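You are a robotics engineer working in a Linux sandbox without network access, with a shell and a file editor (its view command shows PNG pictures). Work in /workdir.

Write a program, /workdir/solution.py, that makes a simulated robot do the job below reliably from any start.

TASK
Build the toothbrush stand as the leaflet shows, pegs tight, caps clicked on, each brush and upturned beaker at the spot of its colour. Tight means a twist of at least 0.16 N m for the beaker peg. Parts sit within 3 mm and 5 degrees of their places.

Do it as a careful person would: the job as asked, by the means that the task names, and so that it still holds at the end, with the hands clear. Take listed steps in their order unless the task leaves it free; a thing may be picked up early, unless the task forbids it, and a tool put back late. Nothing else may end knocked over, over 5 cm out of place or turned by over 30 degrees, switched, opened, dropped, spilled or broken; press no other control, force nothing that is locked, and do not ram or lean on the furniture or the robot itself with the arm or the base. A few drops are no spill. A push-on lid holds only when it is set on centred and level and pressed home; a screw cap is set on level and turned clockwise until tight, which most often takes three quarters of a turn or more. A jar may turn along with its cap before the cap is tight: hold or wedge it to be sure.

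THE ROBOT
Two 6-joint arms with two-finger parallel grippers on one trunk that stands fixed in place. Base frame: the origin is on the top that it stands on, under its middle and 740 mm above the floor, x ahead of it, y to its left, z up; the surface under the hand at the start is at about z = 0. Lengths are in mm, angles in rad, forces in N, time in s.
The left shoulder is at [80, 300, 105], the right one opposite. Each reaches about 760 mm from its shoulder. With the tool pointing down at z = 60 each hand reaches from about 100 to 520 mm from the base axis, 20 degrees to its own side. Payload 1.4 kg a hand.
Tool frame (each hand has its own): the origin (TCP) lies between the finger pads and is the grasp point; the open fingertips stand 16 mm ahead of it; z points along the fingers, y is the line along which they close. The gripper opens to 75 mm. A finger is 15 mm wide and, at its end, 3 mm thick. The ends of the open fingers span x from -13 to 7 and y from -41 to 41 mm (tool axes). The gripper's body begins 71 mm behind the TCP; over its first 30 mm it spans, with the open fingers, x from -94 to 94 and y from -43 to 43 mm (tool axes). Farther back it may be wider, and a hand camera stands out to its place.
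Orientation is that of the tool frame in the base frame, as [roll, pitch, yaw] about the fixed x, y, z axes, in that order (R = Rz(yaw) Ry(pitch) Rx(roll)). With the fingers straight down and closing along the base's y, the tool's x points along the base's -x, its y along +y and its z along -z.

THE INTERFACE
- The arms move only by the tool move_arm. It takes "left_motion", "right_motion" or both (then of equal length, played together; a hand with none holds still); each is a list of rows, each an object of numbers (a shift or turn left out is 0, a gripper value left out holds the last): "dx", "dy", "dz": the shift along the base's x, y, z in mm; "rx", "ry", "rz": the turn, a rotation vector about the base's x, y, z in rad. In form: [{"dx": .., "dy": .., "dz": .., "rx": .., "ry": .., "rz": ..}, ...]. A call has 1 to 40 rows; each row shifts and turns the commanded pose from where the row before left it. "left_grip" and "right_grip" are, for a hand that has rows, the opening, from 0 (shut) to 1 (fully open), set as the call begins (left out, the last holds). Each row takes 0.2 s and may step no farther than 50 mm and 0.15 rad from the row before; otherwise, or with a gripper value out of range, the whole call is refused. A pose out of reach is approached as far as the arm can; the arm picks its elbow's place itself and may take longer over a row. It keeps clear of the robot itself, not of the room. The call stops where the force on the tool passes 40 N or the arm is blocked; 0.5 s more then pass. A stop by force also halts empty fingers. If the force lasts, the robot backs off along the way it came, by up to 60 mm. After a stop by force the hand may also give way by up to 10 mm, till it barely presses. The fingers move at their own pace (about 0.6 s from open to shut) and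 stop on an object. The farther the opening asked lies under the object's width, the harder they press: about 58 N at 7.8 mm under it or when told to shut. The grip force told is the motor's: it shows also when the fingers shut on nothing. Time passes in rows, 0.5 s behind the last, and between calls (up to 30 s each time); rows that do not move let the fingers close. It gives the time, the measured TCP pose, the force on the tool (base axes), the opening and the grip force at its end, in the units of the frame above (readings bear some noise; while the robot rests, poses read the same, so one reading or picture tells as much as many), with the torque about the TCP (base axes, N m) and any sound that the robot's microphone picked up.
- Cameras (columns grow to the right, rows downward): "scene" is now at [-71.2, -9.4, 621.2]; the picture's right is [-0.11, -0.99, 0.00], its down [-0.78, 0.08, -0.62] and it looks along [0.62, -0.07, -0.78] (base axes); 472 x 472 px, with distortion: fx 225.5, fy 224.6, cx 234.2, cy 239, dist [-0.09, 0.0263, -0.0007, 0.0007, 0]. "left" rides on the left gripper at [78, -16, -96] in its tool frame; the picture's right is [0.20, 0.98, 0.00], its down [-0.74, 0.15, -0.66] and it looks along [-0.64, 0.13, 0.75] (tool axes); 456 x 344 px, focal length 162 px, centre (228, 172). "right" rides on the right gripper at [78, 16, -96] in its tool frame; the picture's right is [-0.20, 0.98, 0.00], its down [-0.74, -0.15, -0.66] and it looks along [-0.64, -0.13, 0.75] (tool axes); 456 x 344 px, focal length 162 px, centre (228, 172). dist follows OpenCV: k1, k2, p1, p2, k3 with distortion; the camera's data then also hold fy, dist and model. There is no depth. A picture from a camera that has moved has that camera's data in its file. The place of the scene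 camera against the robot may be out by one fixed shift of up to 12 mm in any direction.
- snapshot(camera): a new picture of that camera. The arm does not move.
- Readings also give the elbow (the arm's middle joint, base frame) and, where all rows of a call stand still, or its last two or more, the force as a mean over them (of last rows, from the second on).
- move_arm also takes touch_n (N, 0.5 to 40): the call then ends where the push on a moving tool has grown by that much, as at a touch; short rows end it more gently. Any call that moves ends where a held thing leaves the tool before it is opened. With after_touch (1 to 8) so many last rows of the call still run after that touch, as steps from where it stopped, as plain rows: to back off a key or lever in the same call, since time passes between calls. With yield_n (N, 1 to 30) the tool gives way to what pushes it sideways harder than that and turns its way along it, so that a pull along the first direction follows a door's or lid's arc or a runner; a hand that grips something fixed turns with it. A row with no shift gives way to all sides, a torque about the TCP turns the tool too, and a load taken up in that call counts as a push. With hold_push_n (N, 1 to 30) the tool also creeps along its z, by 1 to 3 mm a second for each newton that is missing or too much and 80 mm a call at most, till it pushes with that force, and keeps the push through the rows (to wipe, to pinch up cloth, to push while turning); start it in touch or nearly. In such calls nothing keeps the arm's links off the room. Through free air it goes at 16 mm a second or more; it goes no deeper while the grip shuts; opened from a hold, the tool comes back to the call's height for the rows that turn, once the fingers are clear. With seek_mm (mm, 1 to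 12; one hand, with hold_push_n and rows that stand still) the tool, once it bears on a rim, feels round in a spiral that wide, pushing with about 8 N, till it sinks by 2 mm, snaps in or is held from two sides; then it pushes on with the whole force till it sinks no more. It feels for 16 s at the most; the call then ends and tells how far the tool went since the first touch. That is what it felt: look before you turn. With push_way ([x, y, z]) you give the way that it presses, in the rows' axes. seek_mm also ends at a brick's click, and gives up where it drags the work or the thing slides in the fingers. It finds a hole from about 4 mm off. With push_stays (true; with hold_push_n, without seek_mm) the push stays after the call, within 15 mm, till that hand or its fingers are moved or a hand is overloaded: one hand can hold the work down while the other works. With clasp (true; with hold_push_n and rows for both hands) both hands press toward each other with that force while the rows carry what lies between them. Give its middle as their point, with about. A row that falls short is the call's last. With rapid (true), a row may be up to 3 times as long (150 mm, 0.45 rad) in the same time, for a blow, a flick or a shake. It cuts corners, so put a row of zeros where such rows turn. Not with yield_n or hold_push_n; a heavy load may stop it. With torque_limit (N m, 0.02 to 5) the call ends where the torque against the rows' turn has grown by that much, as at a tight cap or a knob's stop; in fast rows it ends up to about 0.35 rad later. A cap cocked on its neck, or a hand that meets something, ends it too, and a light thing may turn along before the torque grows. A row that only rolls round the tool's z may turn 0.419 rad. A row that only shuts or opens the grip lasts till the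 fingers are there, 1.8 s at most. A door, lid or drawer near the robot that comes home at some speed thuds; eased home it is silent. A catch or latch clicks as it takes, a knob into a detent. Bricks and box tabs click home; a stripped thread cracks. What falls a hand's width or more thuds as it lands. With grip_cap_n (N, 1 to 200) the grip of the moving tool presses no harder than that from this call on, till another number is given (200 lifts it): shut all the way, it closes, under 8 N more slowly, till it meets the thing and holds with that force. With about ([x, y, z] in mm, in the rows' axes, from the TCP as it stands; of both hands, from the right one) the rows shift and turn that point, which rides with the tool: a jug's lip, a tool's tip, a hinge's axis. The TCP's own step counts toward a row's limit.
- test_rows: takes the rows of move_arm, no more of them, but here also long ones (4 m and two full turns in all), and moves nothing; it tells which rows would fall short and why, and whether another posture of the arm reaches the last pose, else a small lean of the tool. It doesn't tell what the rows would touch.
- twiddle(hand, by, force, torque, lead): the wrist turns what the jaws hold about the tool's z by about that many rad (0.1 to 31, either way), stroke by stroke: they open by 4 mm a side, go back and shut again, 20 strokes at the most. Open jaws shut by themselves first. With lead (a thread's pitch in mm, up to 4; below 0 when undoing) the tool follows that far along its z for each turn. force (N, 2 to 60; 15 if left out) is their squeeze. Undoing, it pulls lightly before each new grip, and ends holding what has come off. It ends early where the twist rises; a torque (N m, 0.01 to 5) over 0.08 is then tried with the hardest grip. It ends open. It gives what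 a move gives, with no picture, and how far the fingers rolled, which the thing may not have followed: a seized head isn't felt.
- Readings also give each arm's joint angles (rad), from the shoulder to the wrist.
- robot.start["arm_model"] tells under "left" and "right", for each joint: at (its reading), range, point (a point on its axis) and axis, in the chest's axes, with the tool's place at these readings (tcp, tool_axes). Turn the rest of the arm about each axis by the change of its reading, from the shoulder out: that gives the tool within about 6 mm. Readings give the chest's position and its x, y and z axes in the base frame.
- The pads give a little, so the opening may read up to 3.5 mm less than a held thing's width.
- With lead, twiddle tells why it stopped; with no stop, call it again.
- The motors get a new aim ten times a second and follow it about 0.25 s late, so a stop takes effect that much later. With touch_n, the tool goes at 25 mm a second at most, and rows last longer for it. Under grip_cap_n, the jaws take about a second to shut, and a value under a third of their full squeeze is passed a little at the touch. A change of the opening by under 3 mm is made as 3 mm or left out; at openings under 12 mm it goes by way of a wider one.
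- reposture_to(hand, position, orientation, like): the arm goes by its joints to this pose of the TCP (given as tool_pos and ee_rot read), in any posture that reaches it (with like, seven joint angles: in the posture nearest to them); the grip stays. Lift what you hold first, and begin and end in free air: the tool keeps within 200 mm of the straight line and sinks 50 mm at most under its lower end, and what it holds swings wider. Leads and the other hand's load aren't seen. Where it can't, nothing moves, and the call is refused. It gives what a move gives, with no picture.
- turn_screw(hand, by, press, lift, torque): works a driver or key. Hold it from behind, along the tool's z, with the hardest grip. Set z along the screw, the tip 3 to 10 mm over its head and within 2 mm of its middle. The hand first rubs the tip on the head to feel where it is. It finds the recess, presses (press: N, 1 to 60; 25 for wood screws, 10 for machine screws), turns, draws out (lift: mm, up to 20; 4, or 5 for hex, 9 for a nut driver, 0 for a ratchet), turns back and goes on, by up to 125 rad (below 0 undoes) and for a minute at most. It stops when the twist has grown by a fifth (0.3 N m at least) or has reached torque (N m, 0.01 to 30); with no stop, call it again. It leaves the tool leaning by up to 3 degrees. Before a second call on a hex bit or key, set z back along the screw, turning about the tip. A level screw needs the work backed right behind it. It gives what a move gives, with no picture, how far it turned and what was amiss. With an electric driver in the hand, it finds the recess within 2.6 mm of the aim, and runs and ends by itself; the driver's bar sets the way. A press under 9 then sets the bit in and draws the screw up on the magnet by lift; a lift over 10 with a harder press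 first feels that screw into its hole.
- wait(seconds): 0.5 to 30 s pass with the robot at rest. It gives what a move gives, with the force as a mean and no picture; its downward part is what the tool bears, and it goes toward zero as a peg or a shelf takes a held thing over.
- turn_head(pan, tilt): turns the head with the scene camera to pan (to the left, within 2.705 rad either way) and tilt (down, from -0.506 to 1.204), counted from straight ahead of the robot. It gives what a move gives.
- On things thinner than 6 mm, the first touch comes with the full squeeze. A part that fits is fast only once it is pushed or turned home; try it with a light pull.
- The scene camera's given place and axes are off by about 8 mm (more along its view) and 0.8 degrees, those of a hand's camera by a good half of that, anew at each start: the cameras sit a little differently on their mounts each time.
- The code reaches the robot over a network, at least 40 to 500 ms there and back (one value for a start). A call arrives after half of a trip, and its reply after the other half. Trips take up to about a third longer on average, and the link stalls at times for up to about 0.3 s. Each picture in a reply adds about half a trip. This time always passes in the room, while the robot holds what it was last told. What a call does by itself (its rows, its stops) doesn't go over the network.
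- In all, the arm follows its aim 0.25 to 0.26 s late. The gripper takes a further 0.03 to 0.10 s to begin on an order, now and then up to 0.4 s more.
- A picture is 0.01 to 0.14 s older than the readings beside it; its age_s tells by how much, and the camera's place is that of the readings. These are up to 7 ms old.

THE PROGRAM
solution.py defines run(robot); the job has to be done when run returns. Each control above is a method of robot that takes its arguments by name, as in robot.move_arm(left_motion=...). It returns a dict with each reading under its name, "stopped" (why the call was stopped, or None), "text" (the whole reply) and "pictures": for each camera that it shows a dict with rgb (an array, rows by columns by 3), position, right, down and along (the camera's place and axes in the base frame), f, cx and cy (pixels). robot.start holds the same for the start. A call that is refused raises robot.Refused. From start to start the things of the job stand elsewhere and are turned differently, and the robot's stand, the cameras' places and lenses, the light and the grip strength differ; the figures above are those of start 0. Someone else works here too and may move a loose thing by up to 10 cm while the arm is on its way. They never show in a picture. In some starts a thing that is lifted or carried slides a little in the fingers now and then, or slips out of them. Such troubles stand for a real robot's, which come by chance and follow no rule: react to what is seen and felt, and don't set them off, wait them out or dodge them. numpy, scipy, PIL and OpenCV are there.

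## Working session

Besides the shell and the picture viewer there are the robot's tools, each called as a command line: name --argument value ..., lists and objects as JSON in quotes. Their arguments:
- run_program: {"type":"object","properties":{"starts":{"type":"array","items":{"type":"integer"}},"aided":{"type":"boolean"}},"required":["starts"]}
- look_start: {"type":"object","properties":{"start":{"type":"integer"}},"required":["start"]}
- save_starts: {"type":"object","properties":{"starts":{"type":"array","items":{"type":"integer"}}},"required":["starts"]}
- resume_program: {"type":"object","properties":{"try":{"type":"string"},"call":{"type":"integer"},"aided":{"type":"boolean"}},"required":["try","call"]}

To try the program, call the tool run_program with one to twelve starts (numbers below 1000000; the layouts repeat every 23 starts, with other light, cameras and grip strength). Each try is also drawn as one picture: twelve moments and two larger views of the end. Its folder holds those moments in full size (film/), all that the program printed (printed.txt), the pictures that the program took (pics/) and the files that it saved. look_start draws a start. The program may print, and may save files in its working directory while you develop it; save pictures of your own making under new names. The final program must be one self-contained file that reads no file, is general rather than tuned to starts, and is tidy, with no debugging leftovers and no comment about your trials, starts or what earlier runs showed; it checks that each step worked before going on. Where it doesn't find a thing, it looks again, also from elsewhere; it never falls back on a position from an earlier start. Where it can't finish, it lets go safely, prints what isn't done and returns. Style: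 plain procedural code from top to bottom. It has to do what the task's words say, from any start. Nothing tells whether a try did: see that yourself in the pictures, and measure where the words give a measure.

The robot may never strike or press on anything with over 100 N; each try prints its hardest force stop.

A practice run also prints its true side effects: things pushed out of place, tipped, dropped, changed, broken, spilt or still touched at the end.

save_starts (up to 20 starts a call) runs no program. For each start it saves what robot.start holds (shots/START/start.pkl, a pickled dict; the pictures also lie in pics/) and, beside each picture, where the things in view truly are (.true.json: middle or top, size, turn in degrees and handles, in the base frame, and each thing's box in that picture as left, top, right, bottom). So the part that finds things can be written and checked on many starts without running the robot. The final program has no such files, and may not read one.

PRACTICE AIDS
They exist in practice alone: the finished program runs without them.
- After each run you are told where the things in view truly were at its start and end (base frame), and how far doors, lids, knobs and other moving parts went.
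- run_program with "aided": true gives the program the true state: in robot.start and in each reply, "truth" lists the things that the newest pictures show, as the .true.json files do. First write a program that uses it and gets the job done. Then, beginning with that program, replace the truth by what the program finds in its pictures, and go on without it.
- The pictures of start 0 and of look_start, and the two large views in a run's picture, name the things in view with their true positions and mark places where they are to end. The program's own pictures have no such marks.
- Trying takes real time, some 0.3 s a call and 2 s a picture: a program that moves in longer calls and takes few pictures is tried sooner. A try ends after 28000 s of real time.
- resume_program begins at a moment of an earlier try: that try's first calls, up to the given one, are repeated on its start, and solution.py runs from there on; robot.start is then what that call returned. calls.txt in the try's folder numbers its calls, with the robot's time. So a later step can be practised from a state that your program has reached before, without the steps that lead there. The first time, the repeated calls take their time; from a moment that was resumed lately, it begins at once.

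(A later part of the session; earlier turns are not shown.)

```bash
cd /workdir; ls; wc -l src/*.py dev/*.py; ls runs | tail -20
```

```text
dev
pics
runs
shots
solution.py
src
start0
v
   117 src/a_geometry.py
   121 src/b_parts.py
   116 src/c_arm.py
   121 src/d_filter.py
   223 src/e_vision.py
   140 src/f_find.py
   101 src/g_plan.py
   174 src/h_move.py
   237 src/i_survey.py
   115 src/j_grasp.py
   434 src/k_steps.py
    31 src/y_setup.py
    13 src/z_run.py
    27 dev/an1.py
    12 dev/an10.py
    24 dev/an11.py
    14 dev/an12.py
    16 dev/an13.py
    18 dev/an14.py
    13 dev/an15.py
    21 dev/an16.py
    17 dev/an17.py
    20 dev/an18.py
    20 dev/an19.py
    19 dev/an2.py
    32 dev/an20.py
    65 dev/an3.py
    65 dev/an3g.py
    38 dev/an4.py
    47 dev/an5.py
    23 dev/an6.py
    39 dev/an7.py
     9 dev/an8.py
    14 dev/an9.py
    10 dev/build.py
    93 dev/dims.py
    39 dev/e1.py
    44 dev/e2.py
     3 dev/ed.py
    42 dev/fake.py
   132 dev/fakebot.py
    32 dev/fitkin.py
    20 dev/h.py
    67 dev/lib0.py
    12 dev/mont.py
    17 dev/pecks.py
    21 dev/plot.py
    25 dev/st.py
    18 dev/t1.py
    13 dev/t10.py
    21 dev/t11.py
    30 dev/t12.py
    11 dev/t13.py
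    18 dev/t14.py
    26 dev/t15.py
    36 dev/t2.py
    19 dev/t3.py
    15 dev/t4.py
    10 dev/t5.py
    20 dev/t6.py
    12 dev/t7.py
    30 dev/t8.py
    15 dev/t9.py
     8 dev/t_colors.py
   121 dev/tail.py
    71 dev/vis0.py
     4 dev/x1.py
    33 dev/x10.py
    32 dev/x11.py
    37 dev/x2.py
    45 dev/x3.py
    72 dev/x4.py
    21 dev/x5.py
    32 dev/x6.py
    25 dev/x7.py
    20 dev/x8.py
    12 dev/x9.py
  3880 total
013_start1
013_start3
013_start5
014_start0
014_start1
014_start3
014_start5
015_start5
016_start5
017_start5
018_start0
018_start1
018_start3
018_start5
019_start1
020_start1
021_start22
022_start0
023_start0
024_start0
```

```bash
cd /workdir; cat src/a_geometry.py src/b_parts.py src/c_arm.py
```

```text
"""Builds the toothbrush stand with two arms.

Every thing is a few convex solids whose outlines are fitted to the pictures. One Kalman
filter holds the places of the things together with the errors of arms and cameras.
Lengths are in mm, angles in rad, and a pose is a 4 x 4 matrix.
"""
from types import SimpleNamespace as Bag

import cv2
import numpy as np
from numpy.linalg import inv, norm
from scipy.ndimage import binary_fill_holes, label
from scipy.optimize import linear_sum_assignment
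from scipy.sparse.csgraph import dijkstra
from scipy.spatial.distance import cdist
from scipy.spatial.transform import Rotation

PI = np.pi
X, Y, Z = 0, 1, 2
RANDOM = np.random.default_rng(0)
cv2.setNumThreads(1)


# ---------------------------------------------------------------- geometry

def pose_of(rotation, position):
    pose = np.zeros(np.broadcast_shapes(np.shape(rotation)[:-2], np.shape(position)[:-1]) + (4, 4))
    pose[..., :3, :3], pose[..., :3, 3], pose[..., 3, 3] = rotation, position, 1
    return pose


def shift(x=0.0, y=0.0, z=0.0):
    return pose_of(np.eye(3), np.stack(np.broadcast_arrays(x, y, z), -1))


def turn(axis, angle):
    i, j = (axis + 1) % 3, (axis + 2) % 3
    pose = np.zeros(np.shape(angle) + (4, 4))
    pose[..., i, i] = pose[..., j, j] = np.cos(angle)
    pose[..., j, i] = np.sin(angle)
    pose[..., i, j] = -pose[..., j, i]
    pose[..., axis, axis] = pose[..., 3, 3] = 1
    return pose


def twist(step):
    """The pose for a shift followed by a rotation vector."""
    step = np.asarray(step, float)
    return pose_of(Rotation.from_rotvec(step[..., 3:]).as_matrix(), step[..., :3])


def untwist(pose):
    return np.concatenate([pose[..., :3, 3], Rotation.from_matrix(pose[..., :3, :3]).as_rotvec()], -1)


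def adjoint(pose):
    """Takes a small twist from the pose's own axes to those of its parent."""
    (x, y, z), rotation = pose[:3, 3], pose[:3, :3]
    out = np.zeros((6, 6))
    out[:3, :3] = out[3:, 3:] = rotation
    out[:3, 3:] = np.array([[0, -z, y], [z, 0, -x], [-y, x, 0]]) @ rotation
    return out


def carry(pose, points):
    return np.asarray(points) @ np.swapaxes(pose[..., :3, :3], -1, -2) + (
        pose[..., None, :3, 3] if pose.ndim > 2 else pose[:3, 3])


def unit(vectors):
    return vectors / (norm(vectors, axis=-1, keepdims=True) + 1e-12)


def loft(low, high, role="body"):
    """The convex solid between two polygons.

    A "body" has its thing's paint, and so has a "smooth" one, which shows no creases. A "mark" is a hole or a
    spot on a face. A "blind" solid is only in the way.
    """
    low, high = np.array(low, float), np.array(high, float)
    n = len(low)
    i, j = np.arange(n), (np.arange(n) + 1) % n
    corners = np.r_[low, high]
    centre = corners.mean(0)
    middles = np.r_[(low + low[j] + high + high[j]) / 4, [low.mean(0), high.mean(0)]]
    ends = [np.cross(end[1] - end[0], end[2] - end[1]) for end in (low, high)]
    normals = unit(np.r_[np.cross(low[j] - low + high[j] - high, high - low + high[j] - low[j]), ends])
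    normals *= np.sign(((middles - centre) * normals).sum(1))[:, None]
    edges = np.r_[np.c_[i, j, i, 0 * i + n], np.c_[i + n, j + n, i, 0 * i + n + 1], np.c_[j, j + n, i, j]]
    return Bag(corners=corners, centre=centre, radius=norm(corners - centre, axis=1).max(), middles=middles,
               normals=normals, offsets=(normals * middles).sum(1), edges=edges, role=role, faint=False,
               sharp=(normals[edges[:, 2]] * normals[edges[:, 3]]).sum(1) < 0.7)


def box(x, y, low, high, length, width, role="body"):
    ring = np.array([(-1, -1), (1, -1), (1, 1), (-1, 1)]) * [length / 2, width / 2] + [x, y]
    return loft(np.c_[ring, [low] * 4], np.c_[ring, [high] * 4], role)


def cone(x, y, low, high, lower_width, upper_width, role="body"):
    angles = np.arange(24) * PI / 12
    ring = np.c_[np.cos(angles), np.sin(angles)] * 0.503
    return loft(np.c_[ring * lower_width + [x, y], [low] * 24], np.c_[ring * upper_width + [x, y], [high] * 24], role)


def faint(solid):
    """A solid whose edges often do not show, so that it tells nothing when they are missing."""
    solid.faint = True
    return solid


def disc(x, y, z, width):
    return cone(x, y, z - 0.02, z + 0.02, width, width, "mark")


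def patch(x, y, z, length, width):
    return box(x, y, z - 0.02, z + 0.02, length, width, "mark")


# ---------------------------------------------------------------- the parts

# Ranges of red-over-blue, greenness and lightness, as logarithms taken against the table.
PAINTS = {
    "table": [(-0.06, 0.05), (-0.02, 0.02), (-0.8, 0.6)],
    "cream": [(0.37, 0.55), (0.0, 0.06), (-0.8, 0.9)],
    "white": [(0.24, 0.35), (-0.01, 0.03), (-0.3, 0.9)],
    "paper": [(0.33, 0.45), (-0.01, 0.03), (-0.3, 0.9)],
    "dark": [(-0.1, 0.45), (-0.1, 0.1), (-4.0, -0.62)],
    "wood": [(0.68, 1.05), (0.02, 0.15), (-1.5, 0.5)],
    "green": [(0.05, 0.3), (0.27, 0.5), (-1.2, 0.5)],
    "orange": [(1.08, 2.0), (0.0, 0.18), (-1.2, 0.7)],
    "yellow": [(1.0, 2.5), (0.27, 0.85), (-1.2, 0.7)],
    "pink": [(0.35, 0.7), (-0.45, -0.22), (-0.6, 0.7)],
    "red": [(0.95, 2.0), (-0.7, -0.28), (-1.4, 0.3)],
}
MODEL_ERROR = np.array([0.15, 0.15, 0.15, 0.0015, 0.0015, 0.0015])
TIGHT, THREAD, PATIENCE = 0.16, 8 * PI, 14
FOOT_TOP, SOCKET_X, STUD_X, BRUSH_X = 20.5, 86.0, 145.3, (-54, -18, 18, 54)

SPOTS = np.array([(x, -31.8, FOOT_TOP) for x in BRUSH_X] + [(x, -36.3, FOOT_TOP) for x in (-STUD_X, STUD_X)])
SPOT_PAINTS = ["red", "yellow", "pink", "dark", "green", "orange"]

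FOOT = [box(0, 0, 0.5, FOOT_TOP, 359.7, 89.6), patch(0, 0, FOOT_TOP, 141.4, 33.25)] \
    + [disc(x, -31.8, FOOT_TOP, 13.6) for x in BRUSH_X] \
    + [solid for side in (-1, 1) for solid in (
        patch(side * SOCKET_X, 0, FOOT_TOP, 12.7, 12.7), disc(side * STUD_X, -36.3, FOOT_TOP, 12.8),
        cone(side * STUD_X, 0, FOOT_TOP, 31, 6, 6, "blind"))]
LEAFLET = [loft(*[[(x, -96, 0), (x, 57, 265), (x, -93, 0)] for x in (-210, 210)], "smooth"),
           loft(*[[(x, -90, 0), (x, 50, 250), (x, 96, 0)] for x in (-150, 150)], "blind")]
HOLDER = [box(0, 0, 0.5, 20, 109.7, 39.9)]
RACK = [box(0, 0, 0.5, 50, 168.2, 39.7)]
DISH = [box(0, 0, 0.5, 18.2, 140, 32)] + [disc(x, 0, 18.2, 15.3) for x in BRUSH_X]
POST = [box(0, 0, 0, 13, 12, 12), cone(0, 0, 13, 93.3, 18.7, 18.7), cone(0, 0, 93.3, 114.3, 8.85, 8.85)]
BRIDGE = [box(0, 0, 0.5, 12, 203.7, 33.65)] + [disc(x, 0, 12, 16.55) for x in BRUSH_X] \
    + [disc(x, 0, 12, 9.3) for x in (-SOCKET_X, SOCKET_X)]
CAP = [cone(0, 0, 0.5, 16.5, 20.6, 20.9)]
PEG = [cone(0, 0, 0, 12.2, 27.85, 27.85), cone(0, 0, 12.2, 82.5, 11.6, 11.6), cone(0, 0, 82.5, 94.9, 34.8, 34.8)]
BEAKER = [cone(0, 0, 0.3, 86.2, 55.5, 45.8)]
BRUSH = [cone(0, 0, 0, 96, 11.2, 11.2, "smooth"), faint(cone(0, 0, 96, 119, 11.2, 11.2, "smooth")),
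         cone(0, 0, 119, 154.5, 11.2, 4, "smooth"), faint(box(0, 0, 154.5, 185, 11.5, 3, "smooth")),
         box(0, -7, 157, 183, 11, 10, "blind"), faint(box(0, -6.3, 96.5, 118.5, 6, 0.04, "mark"))]


def lying(lower_radius, upper_radius, span, start=0.0):
    """A round thing on its side, resting on two rims that are span apart; the lower one is at height start on it."""
    return shift(z=lower_radius * np.cos(np.arctan2(upper_radius - lower_radius, span))) \
        @ turn(Y, PI / 2 - np.arctan2(upper_radius - lower_radius, span)) @ shift(z=-start)


def upside_down(height):
    return shift(z=height) @ turn(X, PI)


def surface_points(solids, spacing):
    """Points along all edges of the solids, thinned out to about the given spacing."""
    points = []
    for solid in solids:
        for start, end in solid.corners[solid.edges[:, :2]] if solid.role != "mark" else []:
            points += list(np.linspace(start, end, 2 + int(norm(end - start) / spacing)))
    kept = [points[0]]
    for point in points:
        if norm(kept - point, axis=1).min() > 0.6 * spacing:
            kept.append(point)
    return np.array(kept)


def kind(solids, symmetry, rests=(), spacing=9.0, coarse=1, holds=(), turns=24, squeeze=200, spare=7.0):
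    """A kind of thing. It looks the same in symmetry many turns about its z, and starts in the first of its rests.

    Each hold is (x, z, width, reach): a point of the thing that comes between the pads, reach mm ahead of the TCP.
    """
    return Bag(solids=solids, symmetry=symmetry, rests=list(rests) or [shift()], coarse=coarse, holds=holds, turns=turns,
               squeeze=squeeze, spare=spare, grasps=None,
               points=surface_points(solids[:1] if coarse > 1 else solids, spacing))


KINDS = {
    "foot": kind(FOOT, 1, spacing=25),
    "leaflet": kind(LEAFLET, 1, spacing=40, coarse=15),
    "rack": kind(RACK, 2),
    "holder": kind(HOLDER, 2),
    "dish": kind(DISH, 2, holds=[(x, 13, 32, 10) for x in (0, -30, 30, -58, 58)], turns=2),
    "post": kind(POST, 4, [lying(9.5, 9.5, 80)], holds=[(0, 75, 19, 4)]),
    "bridge": kind(BRIDGE, 2, holds=[(x, 8, 34, 10) for x in (0, -36, 36, -68, 68)], turns=2),
    "cap": kind(CAP, 24, holds=[(0, 10, 21, 9)]),
    "peg": kind(PEG, 24, [lying(14, 18, 82.5), shift()], holds=[(0, 88.7, 35.5, 4), (0, 88.7, 35.5, -3), (0, 45, 12, 8)]),
    "beaker": kind(BEAKER, 24, holds=[(0, 66, 49, 4)], squeeze=14),
    "brush": kind(BRUSH, 1, [lying(6, 6, 100)], holds=[(0, 112, 11.5, 6)], spare=5),
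}
INVENTORY = [("foot", "cream"), ("leaflet", "paper"), ("rack", "wood"), ("holder", "wood"), ("post", "wood"),
             ("post", "wood"), ("brush", "red"), ("brush", "yellow"), ("brush", "pink"), ("brush", "dark"),
             ("bridge", "wood"), ("dish", "white"), ("beaker", "green"), ("beaker", "orange"), ("peg", "white"),
             ("peg", "white"), ("cap", "dark"), ("cap", "dark")]
FIXTURES = {"post": ("holder", (-28, 28), 7.0), "brush": ("rack", (-60, -20, 20, 60), 4.0)}


def joint(rims=(), ends=((0, 0, 0),), tilts=(-0.3, 0.6), care=0.5, play=(0.3, 0.003, 0.03), drop=0.0, spiral=0.5):
    """How a thing goes into its place.

    Its ends pass rims at these heights over the place, with the hand tilted to it by no more than tilts. Let go,
    it sinks by drop and rests with some play: sideways, in tilt and in yaw.
    """
    return Bag(rims=rims, lift=max([24] + [rim + 14 for rim in rims]), ends=np.array(ends, float), tilts=tilts, care=care,
               play=play, drop=drop, spiral=spiral)


JOINTS = {
    "table": joint(tilts=(-PI, PI), care=0, play=(1, 0.01, 0.02)),
    "holder": joint([13], tilts=(-PI, PI), care=0),
    "rack": joint([46], tilts=(-0.3, 1.35), care=0, play=(1, 0.02, 0.1), spiral=0.8),
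    "dish": joint([6], [(-70, 0, 0), (70, 0, 0)], play=(0.5, 0.003, 0.005)),
    "post": joint([13], tilts=(-0.55, 0.95)),
    "bridge": joint([21], [(-SOCKET_X, 0, 0), (SOCKET_X, 0, 0)], play=(0.5, 0.003, 0.004), spiral=0.8),
    "cap": joint([9], play=(0.5, 0.01, 0), spiral=0.9),
    "peg": joint([10.5], tilts=(0, 0)),
    "beaker": joint([84], tilts=(-0.6, 1.1), play=(2, 0.015, 0), spiral=1.5),
    "brush": joint([86, 5.7], tilts=(-0.3, 1.35), play=(2, 0.03, 0.1), drop=8, spiral=1.2),
}


# ---------------------------------------------------------------- the arms

UPPER_ARM, FOREARM, CRANK, WRIST = 264.1, 252.3, 0.2407, 72.9
LINKS = [shift(), shift(x=20), shift(z=UPPER_ARM), shift(-FOREARM * np.sin(CRANK), 0, FOREARM * np.cos(CRANK)),
         shift(z=WRIST), shift()]
AXES = [Z, Y, Y, Y, X, Z]
FLANGE_TO_TCP = shift(44, 0, 167.7)
LOWEST = np.array([-2.5, -1.45, 0.35, -1.47, -1.35, -1.98])
HIGHEST = np.array([2.5, 1.95, 2.9, 1.475, 1.35, 1.98])
LEEWAY = 0.03
FRICTION = np.array([0.008, 0.017, 0.013, 0.010, 0.011, 0.012])
STIFFNESS = np.array([80, 80, 80, 10, 10, 10]) * 1000.0
BACKLASH = np.array([0.0026, 0.0008, 0.0004, 0.001, 0.002, 0.0028])
WANDER = np.array([0.001, 0.001, 0.0012, 0.002, 0.002, 0.002])
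FULL_GAP = 75.0

# Balls (x, y, z, radius) that cover the robot: per link in its frame, the hand in the tool's, a finger from its pad.
LINK_BALLS = [(1, 0, 0, z, 41) for z in (40, 85, 130, 175)] + [(1, 0, 0, 215, 50)] \
    + [(2, x, y, z, 46) for x, z in ((0, 0), (-55, 25)) for y in (-22, 22)] \
    + [(2, -60, 0, z, 39) for z in (75, 115, 155, 195)] \
    + [(3, 0, 0, 0, 44), (3, -35, 0, 30, 38), (3, -52, 0, 73, 40)]
HAND_BALLS = [(-44, 0, z, 35) for z in (-168, -140, -115)] + [(x, y, -88, 25) for x in (-68, -20) for y in (-18, 18)] \
    + [(x, y, -76, 14) for x in (-82, -44, -4) for y in (-32, 32)]
CAMERA_BALLS = [(86, 17, -104, 21), (58, 12, -110, 13), (32, 8, -113, 13), (6, 4, -116, 13)]
FINGER_BALLS = [(2, 1.5, 13, 3), (3, 2, 7, 4), (-4, 2, 7, 4), (2, 2.5, -1, 5), (-10, 2.5, -1, 5)] \
    + [(x, 3, -12, 6.5) for x in (1, -10, -21)] + [(x, 5, -26, 9) for x in (-1, -18, -35)] \
    + [(x, 8, -42, 12) for x in (-3, -28, -53)] + [(x, 12, -59, 14) for x in (-3, -30, -58, -85)]
# Cuts through a finger: z, its camera side, its back edge, its thickness.
FINGER_CUTS = [(12.1, 6.2, -4.8, 2.65), (0, 6.9, -16, 4.5), (-15, 7.4, -25.9, 6.7), (-35, 8.5, -39.4, 13.7), (-58, 9, -90, 30)]


def chain(base, joints):
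    """The frames of the six links and of the tool."""
    frames, pose = [], base
    for k in range(6):
        pose = pose @ LINKS[k] @ turn(AXES[k], joints[..., k])
        frames.append(pose)
    return frames + [pose @ FLANGE_TO_TCP]


def solve(base, tool):
    """The joint angles for tool poses, NaN where they are out of reach."""
    flange = inv(base) @ tool @ inv(FLANGE_TO_TCP)
    x, y, z = np.moveaxis(flange[..., :3, 3], -1, 0)
    swing = np.arctan2(y, x)
    hand = turn(Z, -swing) @ flange
    pitch = (np.arctan2(hand[..., 0, 2], hand[..., 2, 2]) + 1) % (2 * PI) - 1
    out, up = np.hypot(x, y) - 20 - WRIST * np.sin(pitch), z - WRIST * np.cos(pitch)
    cosine = (out ** 2 + up ** 2 - UPPER_ARM ** 2 - FOREARM ** 2) / (2 * UPPER_ARM * FOREARM)
    bend = np.arccos(np.where(np.abs(cosine) <= 1, cosine, np.nan))
    shoulder = np.arctan2(out, up) - np.arctan2(FOREARM * np.sin(bend), UPPER_ARM + FOREARM * cosine)
    return np.stack([swing, shoulder, bend + CRANK, pitch - shoulder - bend - CRANK,
                     -np.arcsin(np.clip(hand[..., 1, 2], -1, 1)), np.arctan2(hand[..., 1, 0], hand[..., 1, 1])], -1)


def weights(joints):
    """The torque of gravity on each joint, in N m."""
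    pitch = joints[..., 1:4].sum(-1)
    wrist = (0.79 + 0.47 * np.cos(joints[..., 4])) * np.sin(pitch)
    elbow = wrist + 4.8 * np.sin(joints[..., 1] + joints[..., 2] - CRANK)
    side = 0.47 * np.sin(joints[..., 4]) * np.cos(pitch)
    return np.stack([0 * side, elbow + 7.8 * np.sin(joints[..., 1]), elbow, wrist, side, 0 * side], -1)


def joint_errors(arm, joints):
    offset, sag, wander = arm.errors.reshape(3, 6)
    return offset + sag * weights(joints) + wander


def true_frames(arm, joints):
    return chain(arm.base.pose, joints + joint_errors(arm, joints))


def tool_now(arm):
    return true_frames(arm, arm.joints)[6]


def joints_for(arm, tool, leeway=LEEWAY, lean=0.2):
    """What the joints read when the tool truly has these poses; NaN beyond their limits.

    Where the wrist cannot bend down far enough, the tool leans outward, by up to lean.
    """
    def readings(tool):
        joints = solve(arm.base.pose, tool)
        return joints - joint_errors(arm, joints - arm.errors[:6])

    joints = readings(tool)
    excess = np.clip(np.nan_to_num(joints[..., 3]) - HIGHEST[3] - leeway + 0.005, 0, lean)
    if excess.any():
        outward = turn(Z, np.nan_to_num(joints[..., 0]))
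        leaning = outward @ turn(Y, -excess) @ inv(outward) @ tool
        joints = readings(pose_of(leaning[..., :3, :3], tool[..., :3, 3]))
    return np.where(((joints > LOWEST - leeway) & (joints < HIGHEST + leeway)).all(-1, keepdims=True), joints, np.nan)


def hand_balls(arm, gap):
    finger = np.array(FINGER_BALLS) + [0, gap / 2, 0, 0]
    return np.r_[HAND_BALLS, np.array(CAMERA_BALLS) * [1, arm.sign, 1, 1], finger, finger * [1, -1, 1, 1]]


def robot_balls(arm, joints, on_tool):
    """Centres and radii of the balls on the links, followed by those on the tool."""
    frames, links = true_frames(arm, joints), np.array(LINK_BALLS, float)
    centres = [carry(frames[k], links[links[:, 0] == k, 1:4]) for k in (1, 2, 3)] + [carry(frames[6], on_tool[:, :3])]
    return np.concatenate(centres, -2), np.r_[links[:, 4], on_tool[:, 3]]


def hand_solids(gap):
    solids = [box(-42, 0, -101, -58, 104, 130, "blind"), cone(-44, 0, -170, -101, 62, 62, "blind")]
    for side in (-1, 1):
        cuts = [[(front, side * gap / 2, z), (front, side * (gap / 2 + thickness), z), (back, side * gap / 2, z)]
                for z, front, back, thickness in FINGER_CUTS]
        solids += [loft(cuts[k], cuts[k + 1], "smooth" if k < 3 else "blind") for k in range(4)]
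    return solids
```

```bash
cd /workdir; cat src/d_filter.py src/e_vision.py
```

```text
# ---------------------------------------------------------------- what is known, and how well

world = Bag(robot=None, arms=[], things=[], fixed=[], frames=[], scene=None, covariance=np.zeros((0, 0)),
            table_colours={}, table=np.zeros((0, 2)), unseen=None, interest=None, spots=0)


def named(name):
    return [thing for thing in world.things if thing.name == name]


def add_unknowns(deviations):
    first = len(world.covariance)
    world.covariance = np.pad(world.covariance, (0, len(deviations)))
    slot = slice(first, first + len(deviations))
    world.covariance[slot, slot] = np.diag(np.square(deviations))
    return slot


def add_frame(pose, deviations, **more):
    frame = Bag(pose=pose, slot=add_unknowns(deviations), **more)
    world.frames.append(frame)
    return frame


def believe(frame, pose, root, support=None):
    """Starts a frame afresh at a pose, with the root of its covariance in its own axes, and maybe on a support."""
    frame.pose, frame.support = pose, support
    world.covariance[frame.slot], world.covariance[:, frame.slot] = 0, 0
    if support:
        link = adjoint(inv(pose) @ support.pose)
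        world.covariance[frame.slot] = link @ world.covariance[support.slot]
        world.covariance[:, frame.slot] = world.covariance[:, support.slot] @ link.T
    world.covariance[frame.slot, frame.slot] += root @ root.T


def doubt_of(pose, sideways, upward, tilt, yaw, about=(0, 0, 0)):
    """The root of a covariance that is given in the parent's axes, about a point of the thing."""
    pivot = shift(*carry(pose, about))
    return adjoint(inv(pose) @ pivot) * [sideways, sideways, upward, tilt, tilt, yaw]


def riders(support):
    return [thing for thing in world.things if thing.support is support and thing.pose is not None]


def loosen(thing, root):
    """Allows for an unseen shift of a thing, along with all that stands on it."""
    spread = np.zeros((len(world.covariance), root.shape[1]))
    for part in [thing] + riders(thing):
        spread[part.slot] = adjoint(inv(part.pose) @ thing.pose) @ root
    world.covariance += spread @ spread.T


def let_wander(arm, travel):
    """The part of the joints' error that no model explains fades as they travel."""
    slot, kept = slice(arm.slot.start + 12, arm.slot.stop), 0.95 * np.exp(-2 * travel)
    arm.errors = arm.errors * np.repeat([1, 1, kept], 6)
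    world.covariance[slot] *= kept
    world.covariance[:, slot] *= kept
    world.covariance[slot, slot] += np.diag(WANDER ** 2 * (1 - kept ** 2))


def attach(pose, slopes, frame):
    """Goes on from a pose to a frame fixed to it. The slopes tell how each unknown twists the result."""
    pose, slopes = pose @ frame.pose, slopes.copy()
    if frame.slot:
        slopes[:, frame.slot] += adjoint(pose)
    return pose, slopes


def tool_with_slopes(arm, joints):
    _, slopes = attach(np.eye(4), np.zeros((6, len(world.covariance))), arm.base)
    frames = true_frames(arm, joints)
    screws = np.stack([adjoint(frames[k])[:, 3 + AXES[k]] for k in range(6)], 1)
    slopes[:, arm.slot] = np.c_[screws, screws * weights(joints), screws]
    return frames[6], slopes


def eye_of(view):
    if view.arm:
        return attach(*tool_with_slopes(view.arm, view.joints[view.arm.side]), view.arm.mount)
    return attach(view.given, np.zeros((6, len(world.covariance))), world.scene)


def place_of(thing, view):
    if thing.holder:
        return attach(*tool_with_slopes(thing.holder, view.joints[thing.holder.side]), thing)
    return attach(np.eye(4), np.zeros((6, len(world.covariance))), thing)


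def expected(thing, view):
    """The thing's pose before the camera, and how each unknown twists it in its own axes."""
    (eye, eye_slopes), (place, slopes) = eye_of(view), place_of(thing, view)
    return inv(eye) @ place, adjoint(inv(place)) @ (slopes - eye_slopes)


def absorb(measure):
    """An iterated Kalman update. measure() gives the misfit and its slopes, both scaled by the noise."""
    frames = [frame for frame in world.frames if frame.pose is not None]
    poses, errors = np.array([frame.pose for frame in frames]), [arm.errors for arm in world.arms]
    step = np.zeros(len(world.covariance))
    for _ in range(3):
        misfit, slopes = measure()
        cross = world.covariance @ slopes.T
        gain = cross @ inv(slopes @ cross + np.eye(len(misfit)))
        step = gain @ (slopes @ step - misfit)
        for frame, pose in zip(frames, poses @ twist([step[frame.slot] for frame in frames])):
            frame.pose = pose
        for arm, before in zip(world.arms, errors):
            arm.errors = before + step[arm.slot]
    world.covariance -= gain @ cross.T
    world.covariance = (world.covariance + world.covariance.T) / 2


def absorb_sighting(thing, view, sighting):
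    def measure():
        pose, slopes = expected(thing, view)
        return sighting.weight @ (untwist(inv(sighting.pose) @ pose) - sighting.rest), sighting.weight @ slopes
    absorb(measure)


# ---------------------------------------------------------------- pictures

def view_of(camera, picture):
    """A picture with its lens, its colours against those of the table, and the robot as it then stood."""
    arm = next((arm for arm in world.arms if arm.side == camera), None)
    rgb = np.asarray(picture["rgb"], np.float32)
    view = Bag(arm=arm, given=given_pose(picture), rgb=rgb, light=(rgb / 255) ** 2.2, maps={},
               focal=np.array([picture["f"], picture.get("fy", picture["f"])]),
               middle=np.array([picture["cx"], picture["cy"]]) - 0.5, lens=np.array(picture.get("dist", [0.0] * 5)))
    if arm:
        note_joints(arm, solve(arm.shoulder, view.given @ inv(arm.given_mount)))
    view.joints = {arm.side: arm.joints for arm in world.arms}
    view.hands = {arm.side: Bag(name="hand", paint="dark", solids=hand_solids(arm.gap), gap=arm.gap, holder=arm,
                                pose=np.eye(4), slot=None, coarse=3, loose=False) for arm in world.arms}
    logs = np.log(rgb + 4)
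    colours = np.dstack([logs[..., 0] - logs[..., 2], logs[..., 1] - (logs[..., 0] + logs[..., 2]) / 2, logs.mean(2)])
    lit = colours[:150 if arm else None:2, ::2].reshape(-1, 3)
    lit = lit[lit[:, 2] > np.median(lit[:, 2]) - 0.6]
    bluest = lit[:, 0] < np.percentile(lit[:, 0], 8) + 0.08
    table, before = np.median(lit[bluest], 0), world.table_colours.get(camera)
    if before is not None and table[0] > before[0] + 0.06:
        table = before
    world.table_colours[camera] = table
    view.colours = colours - table
    return view


def given_pose(picture):
    axes = Rotation.from_matrix(np.c_[picture["right"], picture["down"], picture["along"]])
    return pose_of(axes.as_matrix(), np.array(picture["position"], float))


def likeness(view, paint):
    """How much each pixel looks like a paint, from 0 to 1."""
    if paint not in view.maps:
        low, high = np.array(PAINTS[paint], np.float32).T
        outside = np.maximum(np.maximum(low - view.colours, view.colours - high), 0) / np.float32([0.05, 0.04, 0.13])
        view.maps[paint] = np.exp(-0.5 * (outside ** 2).sum(2))
    return view.maps[paint]


def distort(view, flat):
    k1, k2, p1, p2, k3 = view.lens
    if not k1:
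        return flat
    square = np.minimum((flat ** 2).sum(-1, keepdims=True), 4)
    return (flat * (1 + square * (k1 + square * (k2 + square * k3)))
            + 2 * flat[..., :1] * flat[..., 1:] * [p1, p2] + (square + 2 * flat ** 2) * [p2, p1])


def pixels_of(view, points):
    return distort(view, points[..., :2] / np.maximum(points[..., 2:], 1)) * view.focal + view.middle


def rays_of(view, pixels):
    flat = wanted = (pixels - view.middle) / view.focal
    for _ in range(6):
        flat = flat + wanted - distort(view, flat)
    return np.concatenate([flat, np.ones_like(flat[..., :1])], -1)


def lookup(image, pixels):
    return cv2.remap(image, pixels.astype(np.float32), None, cv2.INTER_LINEAR, borderMode=cv2.BORDER_REPLICATE)


def stage(view):
    """All known solids and the balls of the arms, in the camera's frame."""
    to_eye = inv(eye_of(view)[0])
    things = [thing for thing in world.things + world.fixed if thing.pose is not None]
    things += [view.hands[view.arm.side]] if view.arm else []
    tools = {arm.side: true_frames(arm, view.joints[arm.side])[6] for arm in world.arms}
    poses = [to_eye @ (tools[thing.holder.side] @ thing.pose if thing.holder else thing.pose) for thing in things]
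    balls = [robot_balls(arm, view.joints[arm.side],
                         np.zeros((0, 4)) if arm is view.arm else hand_balls(arm, view.hands[arm.side].gap))
             for arm in world.arms]
    return Bag(things=list(zip(things, poses)), centres=carry(to_eye, np.concatenate([b[0] for b in balls])),
               radii=np.concatenate([b[1] for b in balls]))


def first_hits(things, rays):
    """For rays from the camera: the depth of the first solid they meet, and the number of its thing."""
    depths, owners, ways = np.full(len(rays), np.inf), np.full(len(rays), -1), unit(rays)
    for number, (thing, pose) in enumerate(things):
        for solid in thing.solids:
            if solid.role == "mark":
                continue
            centre = carry(pose, solid.centre)
            along = ways @ centre
            near = np.flatnonzero((centre @ centre - along ** 2 < solid.radius ** 2) & (along > -solid.radius))
            if len(near):
                normals = solid.normals @ pose[:3, :3].T
                rates = rays[near] @ normals.T + 1e-12
                reach = (solid.offsets + normals @ pose[:3, 3]) / rates
                entry, leave = np.where(rates < 0, reach, -np.inf).max(1), np.where(rates > 0, reach, np.inf).min(1)
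                hit = (entry < leave) & (entry > 0) & (entry < depths[near])
                depths[near[hit]], owners[near[hit]] = entry[hit], number
    return depths, owners


def behind_arms(scenery, points):
    ways = unit(points)
    along = ways @ scenery.centres.T
    crossed = (scenery.centres ** 2).sum(1) - along ** 2 < (scenery.radii + 3) ** 2
    return (crossed & (along > 0) & (along < norm(points, axis=1)[:, None])).any(1)


def solid_edges(view, solid, pose):
    """Points on the outline and the creases of a solid: each with a neighbour along the edge and one on the face."""
    eye = -pose[:3, 3] @ pose[:3, :3]
    front = solid.normals @ eye > solid.offsets
    one, other = front[solid.edges[:, 2]], front[solid.edges[:, 3]]
    chosen = (one != other) | (one & other & solid.sharp & (solid.role == "body"))
    edges, crease = solid.edges[chosen], (one & other)[chosen]
    if not len(edges):
        return np.zeros((0, 10))
    starts, ends = solid.corners[edges[:, 0]], solid.corners[edges[:, 1]]
    lengths = norm(unit(starts - eye) - unit(ends - eye), axis=1) * view.focal[0] + 1e-9
    count = int(np.clip(lengths.sum() / 2.5, 16, 200))
    stations = (np.arange(count) + 0.5) * lengths.sum() / count
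    k = np.searchsorted(np.cumsum(lengths), stations)
    share = ((np.cumsum(lengths)[k] - stations) / lengths[k])[:, None]
    points = starts[k] * share + ends[k] * (1 - share)
    faces = np.where(front[edges[k, 3]], edges[k, 3], edges[k, 2])
    return np.c_[points, points + 0.01 * unit(ends - starts)[k], points + 0.01 * unit(solid.middles[faces] - points),
                 crease[k]]


def visible_edges(view, scenery, thing, pose):
    """The edges of a thing that the camera can see, with normals that point away from its paint."""
    solids = [solid for solid in thing.solids if solid.role != "blind"]
    found = [solid_edges(view, solid, pose) for solid in solids]
    mark, faint = np.repeat([(solid.role == "mark", solid.faint) for solid in solids], [len(rows) for rows in found], 0).T
    found = np.concatenate(found)
    crease, seen = found[:, 9] > 0, carry(pose, found[:, :9].reshape(-1, 3, 3))
    pixels, along, inward = np.moveaxis(pixels_of(view, seen), 1, 0)
    normals = unit((along - pixels)[:, ::-1] * [1, -1])
    normals *= (np.sign(((pixels - inward) * normals).sum(1)) * np.where(mark, -1, 1))[:, None]
    seen, size = seen[:, 0], np.array(view.rgb.shape[1::-1])
    k = np.flatnonzero((seen[:, 2] > 15) & (pixels > 3).all(1) & (pixels < size - 4).all(1))
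    things = [(thing, pose)] + [entry for entry in scenery.things if entry[0] is not thing]
    beside = [rays_of(view, pixels[k] + side * normals[k]) for side in (2, -2)]
    depths, owners = (hits.reshape(3, -1) for hits in first_hits(things, np.concatenate([seen[k] / seen[k, 2:]] + beside)))
    alike = np.array([other.paint == thing.paint for other, _ in things] + [False])[owners[1]]
    hidden = (depths[0] < seen[k, 2] - 1) | ((depths[1:] < seen[k, 2] - 3) & (owners[1:] > 0)).any(0)
    k = k[~hidden & ~(alike & ~crease[k] & ~mark[k]) & ~behind_arms(scenery, seen[k])]
    return Bag(points=found[k, :3], pixels=pixels[k], normals=normals[k], crease=crease[k], telling=~(crease | faint)[k],
               share=len(k) / max(len(found), 1))


def edge_slopes(view, edges, pose):
    """How far each edge moves along its normal, in pixels, with each component of a twist of the thing."""
    seen = carry(pose, edges.points)
    across = edges.normals * view.focal / seen[:, 2:]
    pull = np.c_[across, -(across * seen[:, :2]).sum(1) / seen[:, 2]] @ pose[:3, :3]
    return np.c_[pull, np.cross(edges.points, pull)]


def match_edges(view, paint, edges, reach):
    """How far along each normal the picture has an edge with the paint behind it, and whether it has one."""
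    steps = np.arange(-reach - 3, reach + 3.1, 0.5)
    line = edges.pixels[:, None] + steps[:, None] * edges.normals[:, None]
    sideways = (edges.normals[:, ::-1] * [0.7, -0.7])[:, None]
    light = sum(lookup(view.light, line + k * sideways) for k in (-1, 0, 1)) / 3
    painted = lookup(likeness(view, paint), line)
    change = norm(np.gradient(light, axis=1), axis=2)
    contrast = norm(np.gradient(light ** 0.45, axis=1), axis=2)
    inner = slice(6, -6)
    peaks = (contrast[:, inner] >= contrast[:, 5:-7]) & (contrast[:, inner] >= contrast[:, 7:-5])
    before, after = np.max([painted[:, k:k - 12] for k in (0, 2, 4)], 0), painted[:, 10:-2]
    scores = peaks * np.minimum(contrast[:, inner], 0.05) * before * np.where(edges.crease[:, None], 1, 1 - 0.7 * after)
    best = (scores * np.exp(-0.5 * (steps[inner] / reach) ** 2)).argmax(1)
    rows = np.arange(len(best))
    window = change[rows[:, None], best[:, None] + np.arange(3, 10)]
    window = np.maximum(window - 0.3 * window.max(1, keepdims=True), 1e-9)
    return steps[best + 6] + window @ np.arange(-1.5, 1.6, 0.5) / window.sum(1), scores[rows, best] > 0.005


def rough_fit(view, scenery, thing, pose, root):
    """Draws poses from what is known and keeps closing in on those that best enclose the thing's paint."""
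    mean, spread = np.zeros(6), 1.3 * np.eye(6)
    for _ in range(7):
        edges = visible_edges(view, scenery, thing, pose @ twist(root @ mean))
        k = np.flatnonzero(~edges.crease)
        if len(k) < 8:
            break
        reach = np.sqrt(((edge_slopes(view, edges, pose) @ root @ spread) ** 2).sum(1).mean())
        if reach < 1:
            break
        k, blur = k[::1 + len(k) // 90], np.clip(reach / 2, 1, 5)
        painted = cv2.GaussianBlur(likeness(view, thing.paint), (0, 0), blur)
        draws = mean + RANDOM.normal(size=(300, 6)) @ spread.T
        pixels = pixels_of(view, carry(pose @ twist(draws @ root.T), edges.points[k]))
        step = (blur + 0.5) * edges.normals[k]
        scores = (lookup(painted, pixels - step) - lookup(painted, pixels + step)).mean(1) - 0.002 * (draws ** 2).sum(1)
        best = draws[np.argsort(-scores)[:30]]
        mean, spread = best.mean(0), np.linalg.cholesky(np.cov(best.T) + 0.1 * spread @ spread.T)
    return mean


def fit(view, scenery, thing, pose, root):
    """Fits a thing's edges to the picture, from a pose before the camera and the root of its covariance."""
    guess = rough_fit(view, scenery, thing, pose, root)
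    for reach in (4, 3, 2, 1.5):
        fitted = pose @ twist(root @ guess)
        edges = visible_edges(view, scenery, thing, fitted)
        if edges.telling.sum() < 8:
            return None
        offsets, found = match_edges(view, thing.paint, edges, reach)
        slopes = edge_slopes(view, edges, fitted)
        noise, rates, start = max(reach / 5, 0.35) * np.where(edges.crease, 1.5, 1), slopes @ root, guess
        misses = offsets
        for scale in (4, 2, 1, 1):
            trust = found / noise ** 2 / (1 + (misses / noise / scale) ** 2)
            guess = np.linalg.solve(rates.T * trust @ rates + np.eye(6), rates.T * trust @ (offsets + rates @ start))
            misses = offsets - rates @ (guess - start)
    good = found & (np.abs(misses) < 0.8)
    information = slopes.T * trust @ slopes + 1e-6 * np.eye(6) / MODEL_ERROR ** 2
    alone = np.linalg.solve(information, slopes.T * trust @ offsets)
    weight = np.linalg.cholesky(inv(inv(information) + np.diag((thing.coarse + 2 * (not view.arm)) * MODEL_ERROR) ** 2)).T
    return Bag(pose=fitted, weight=weight, rest=alone, quality=good[edges.telling].mean(), count=good[~edges.crease].sum(),
               share=edges.share, surprise=norm(guess), best=pose @ twist(root @ guess), edges=edges, offsets=offsets, found=found)
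```

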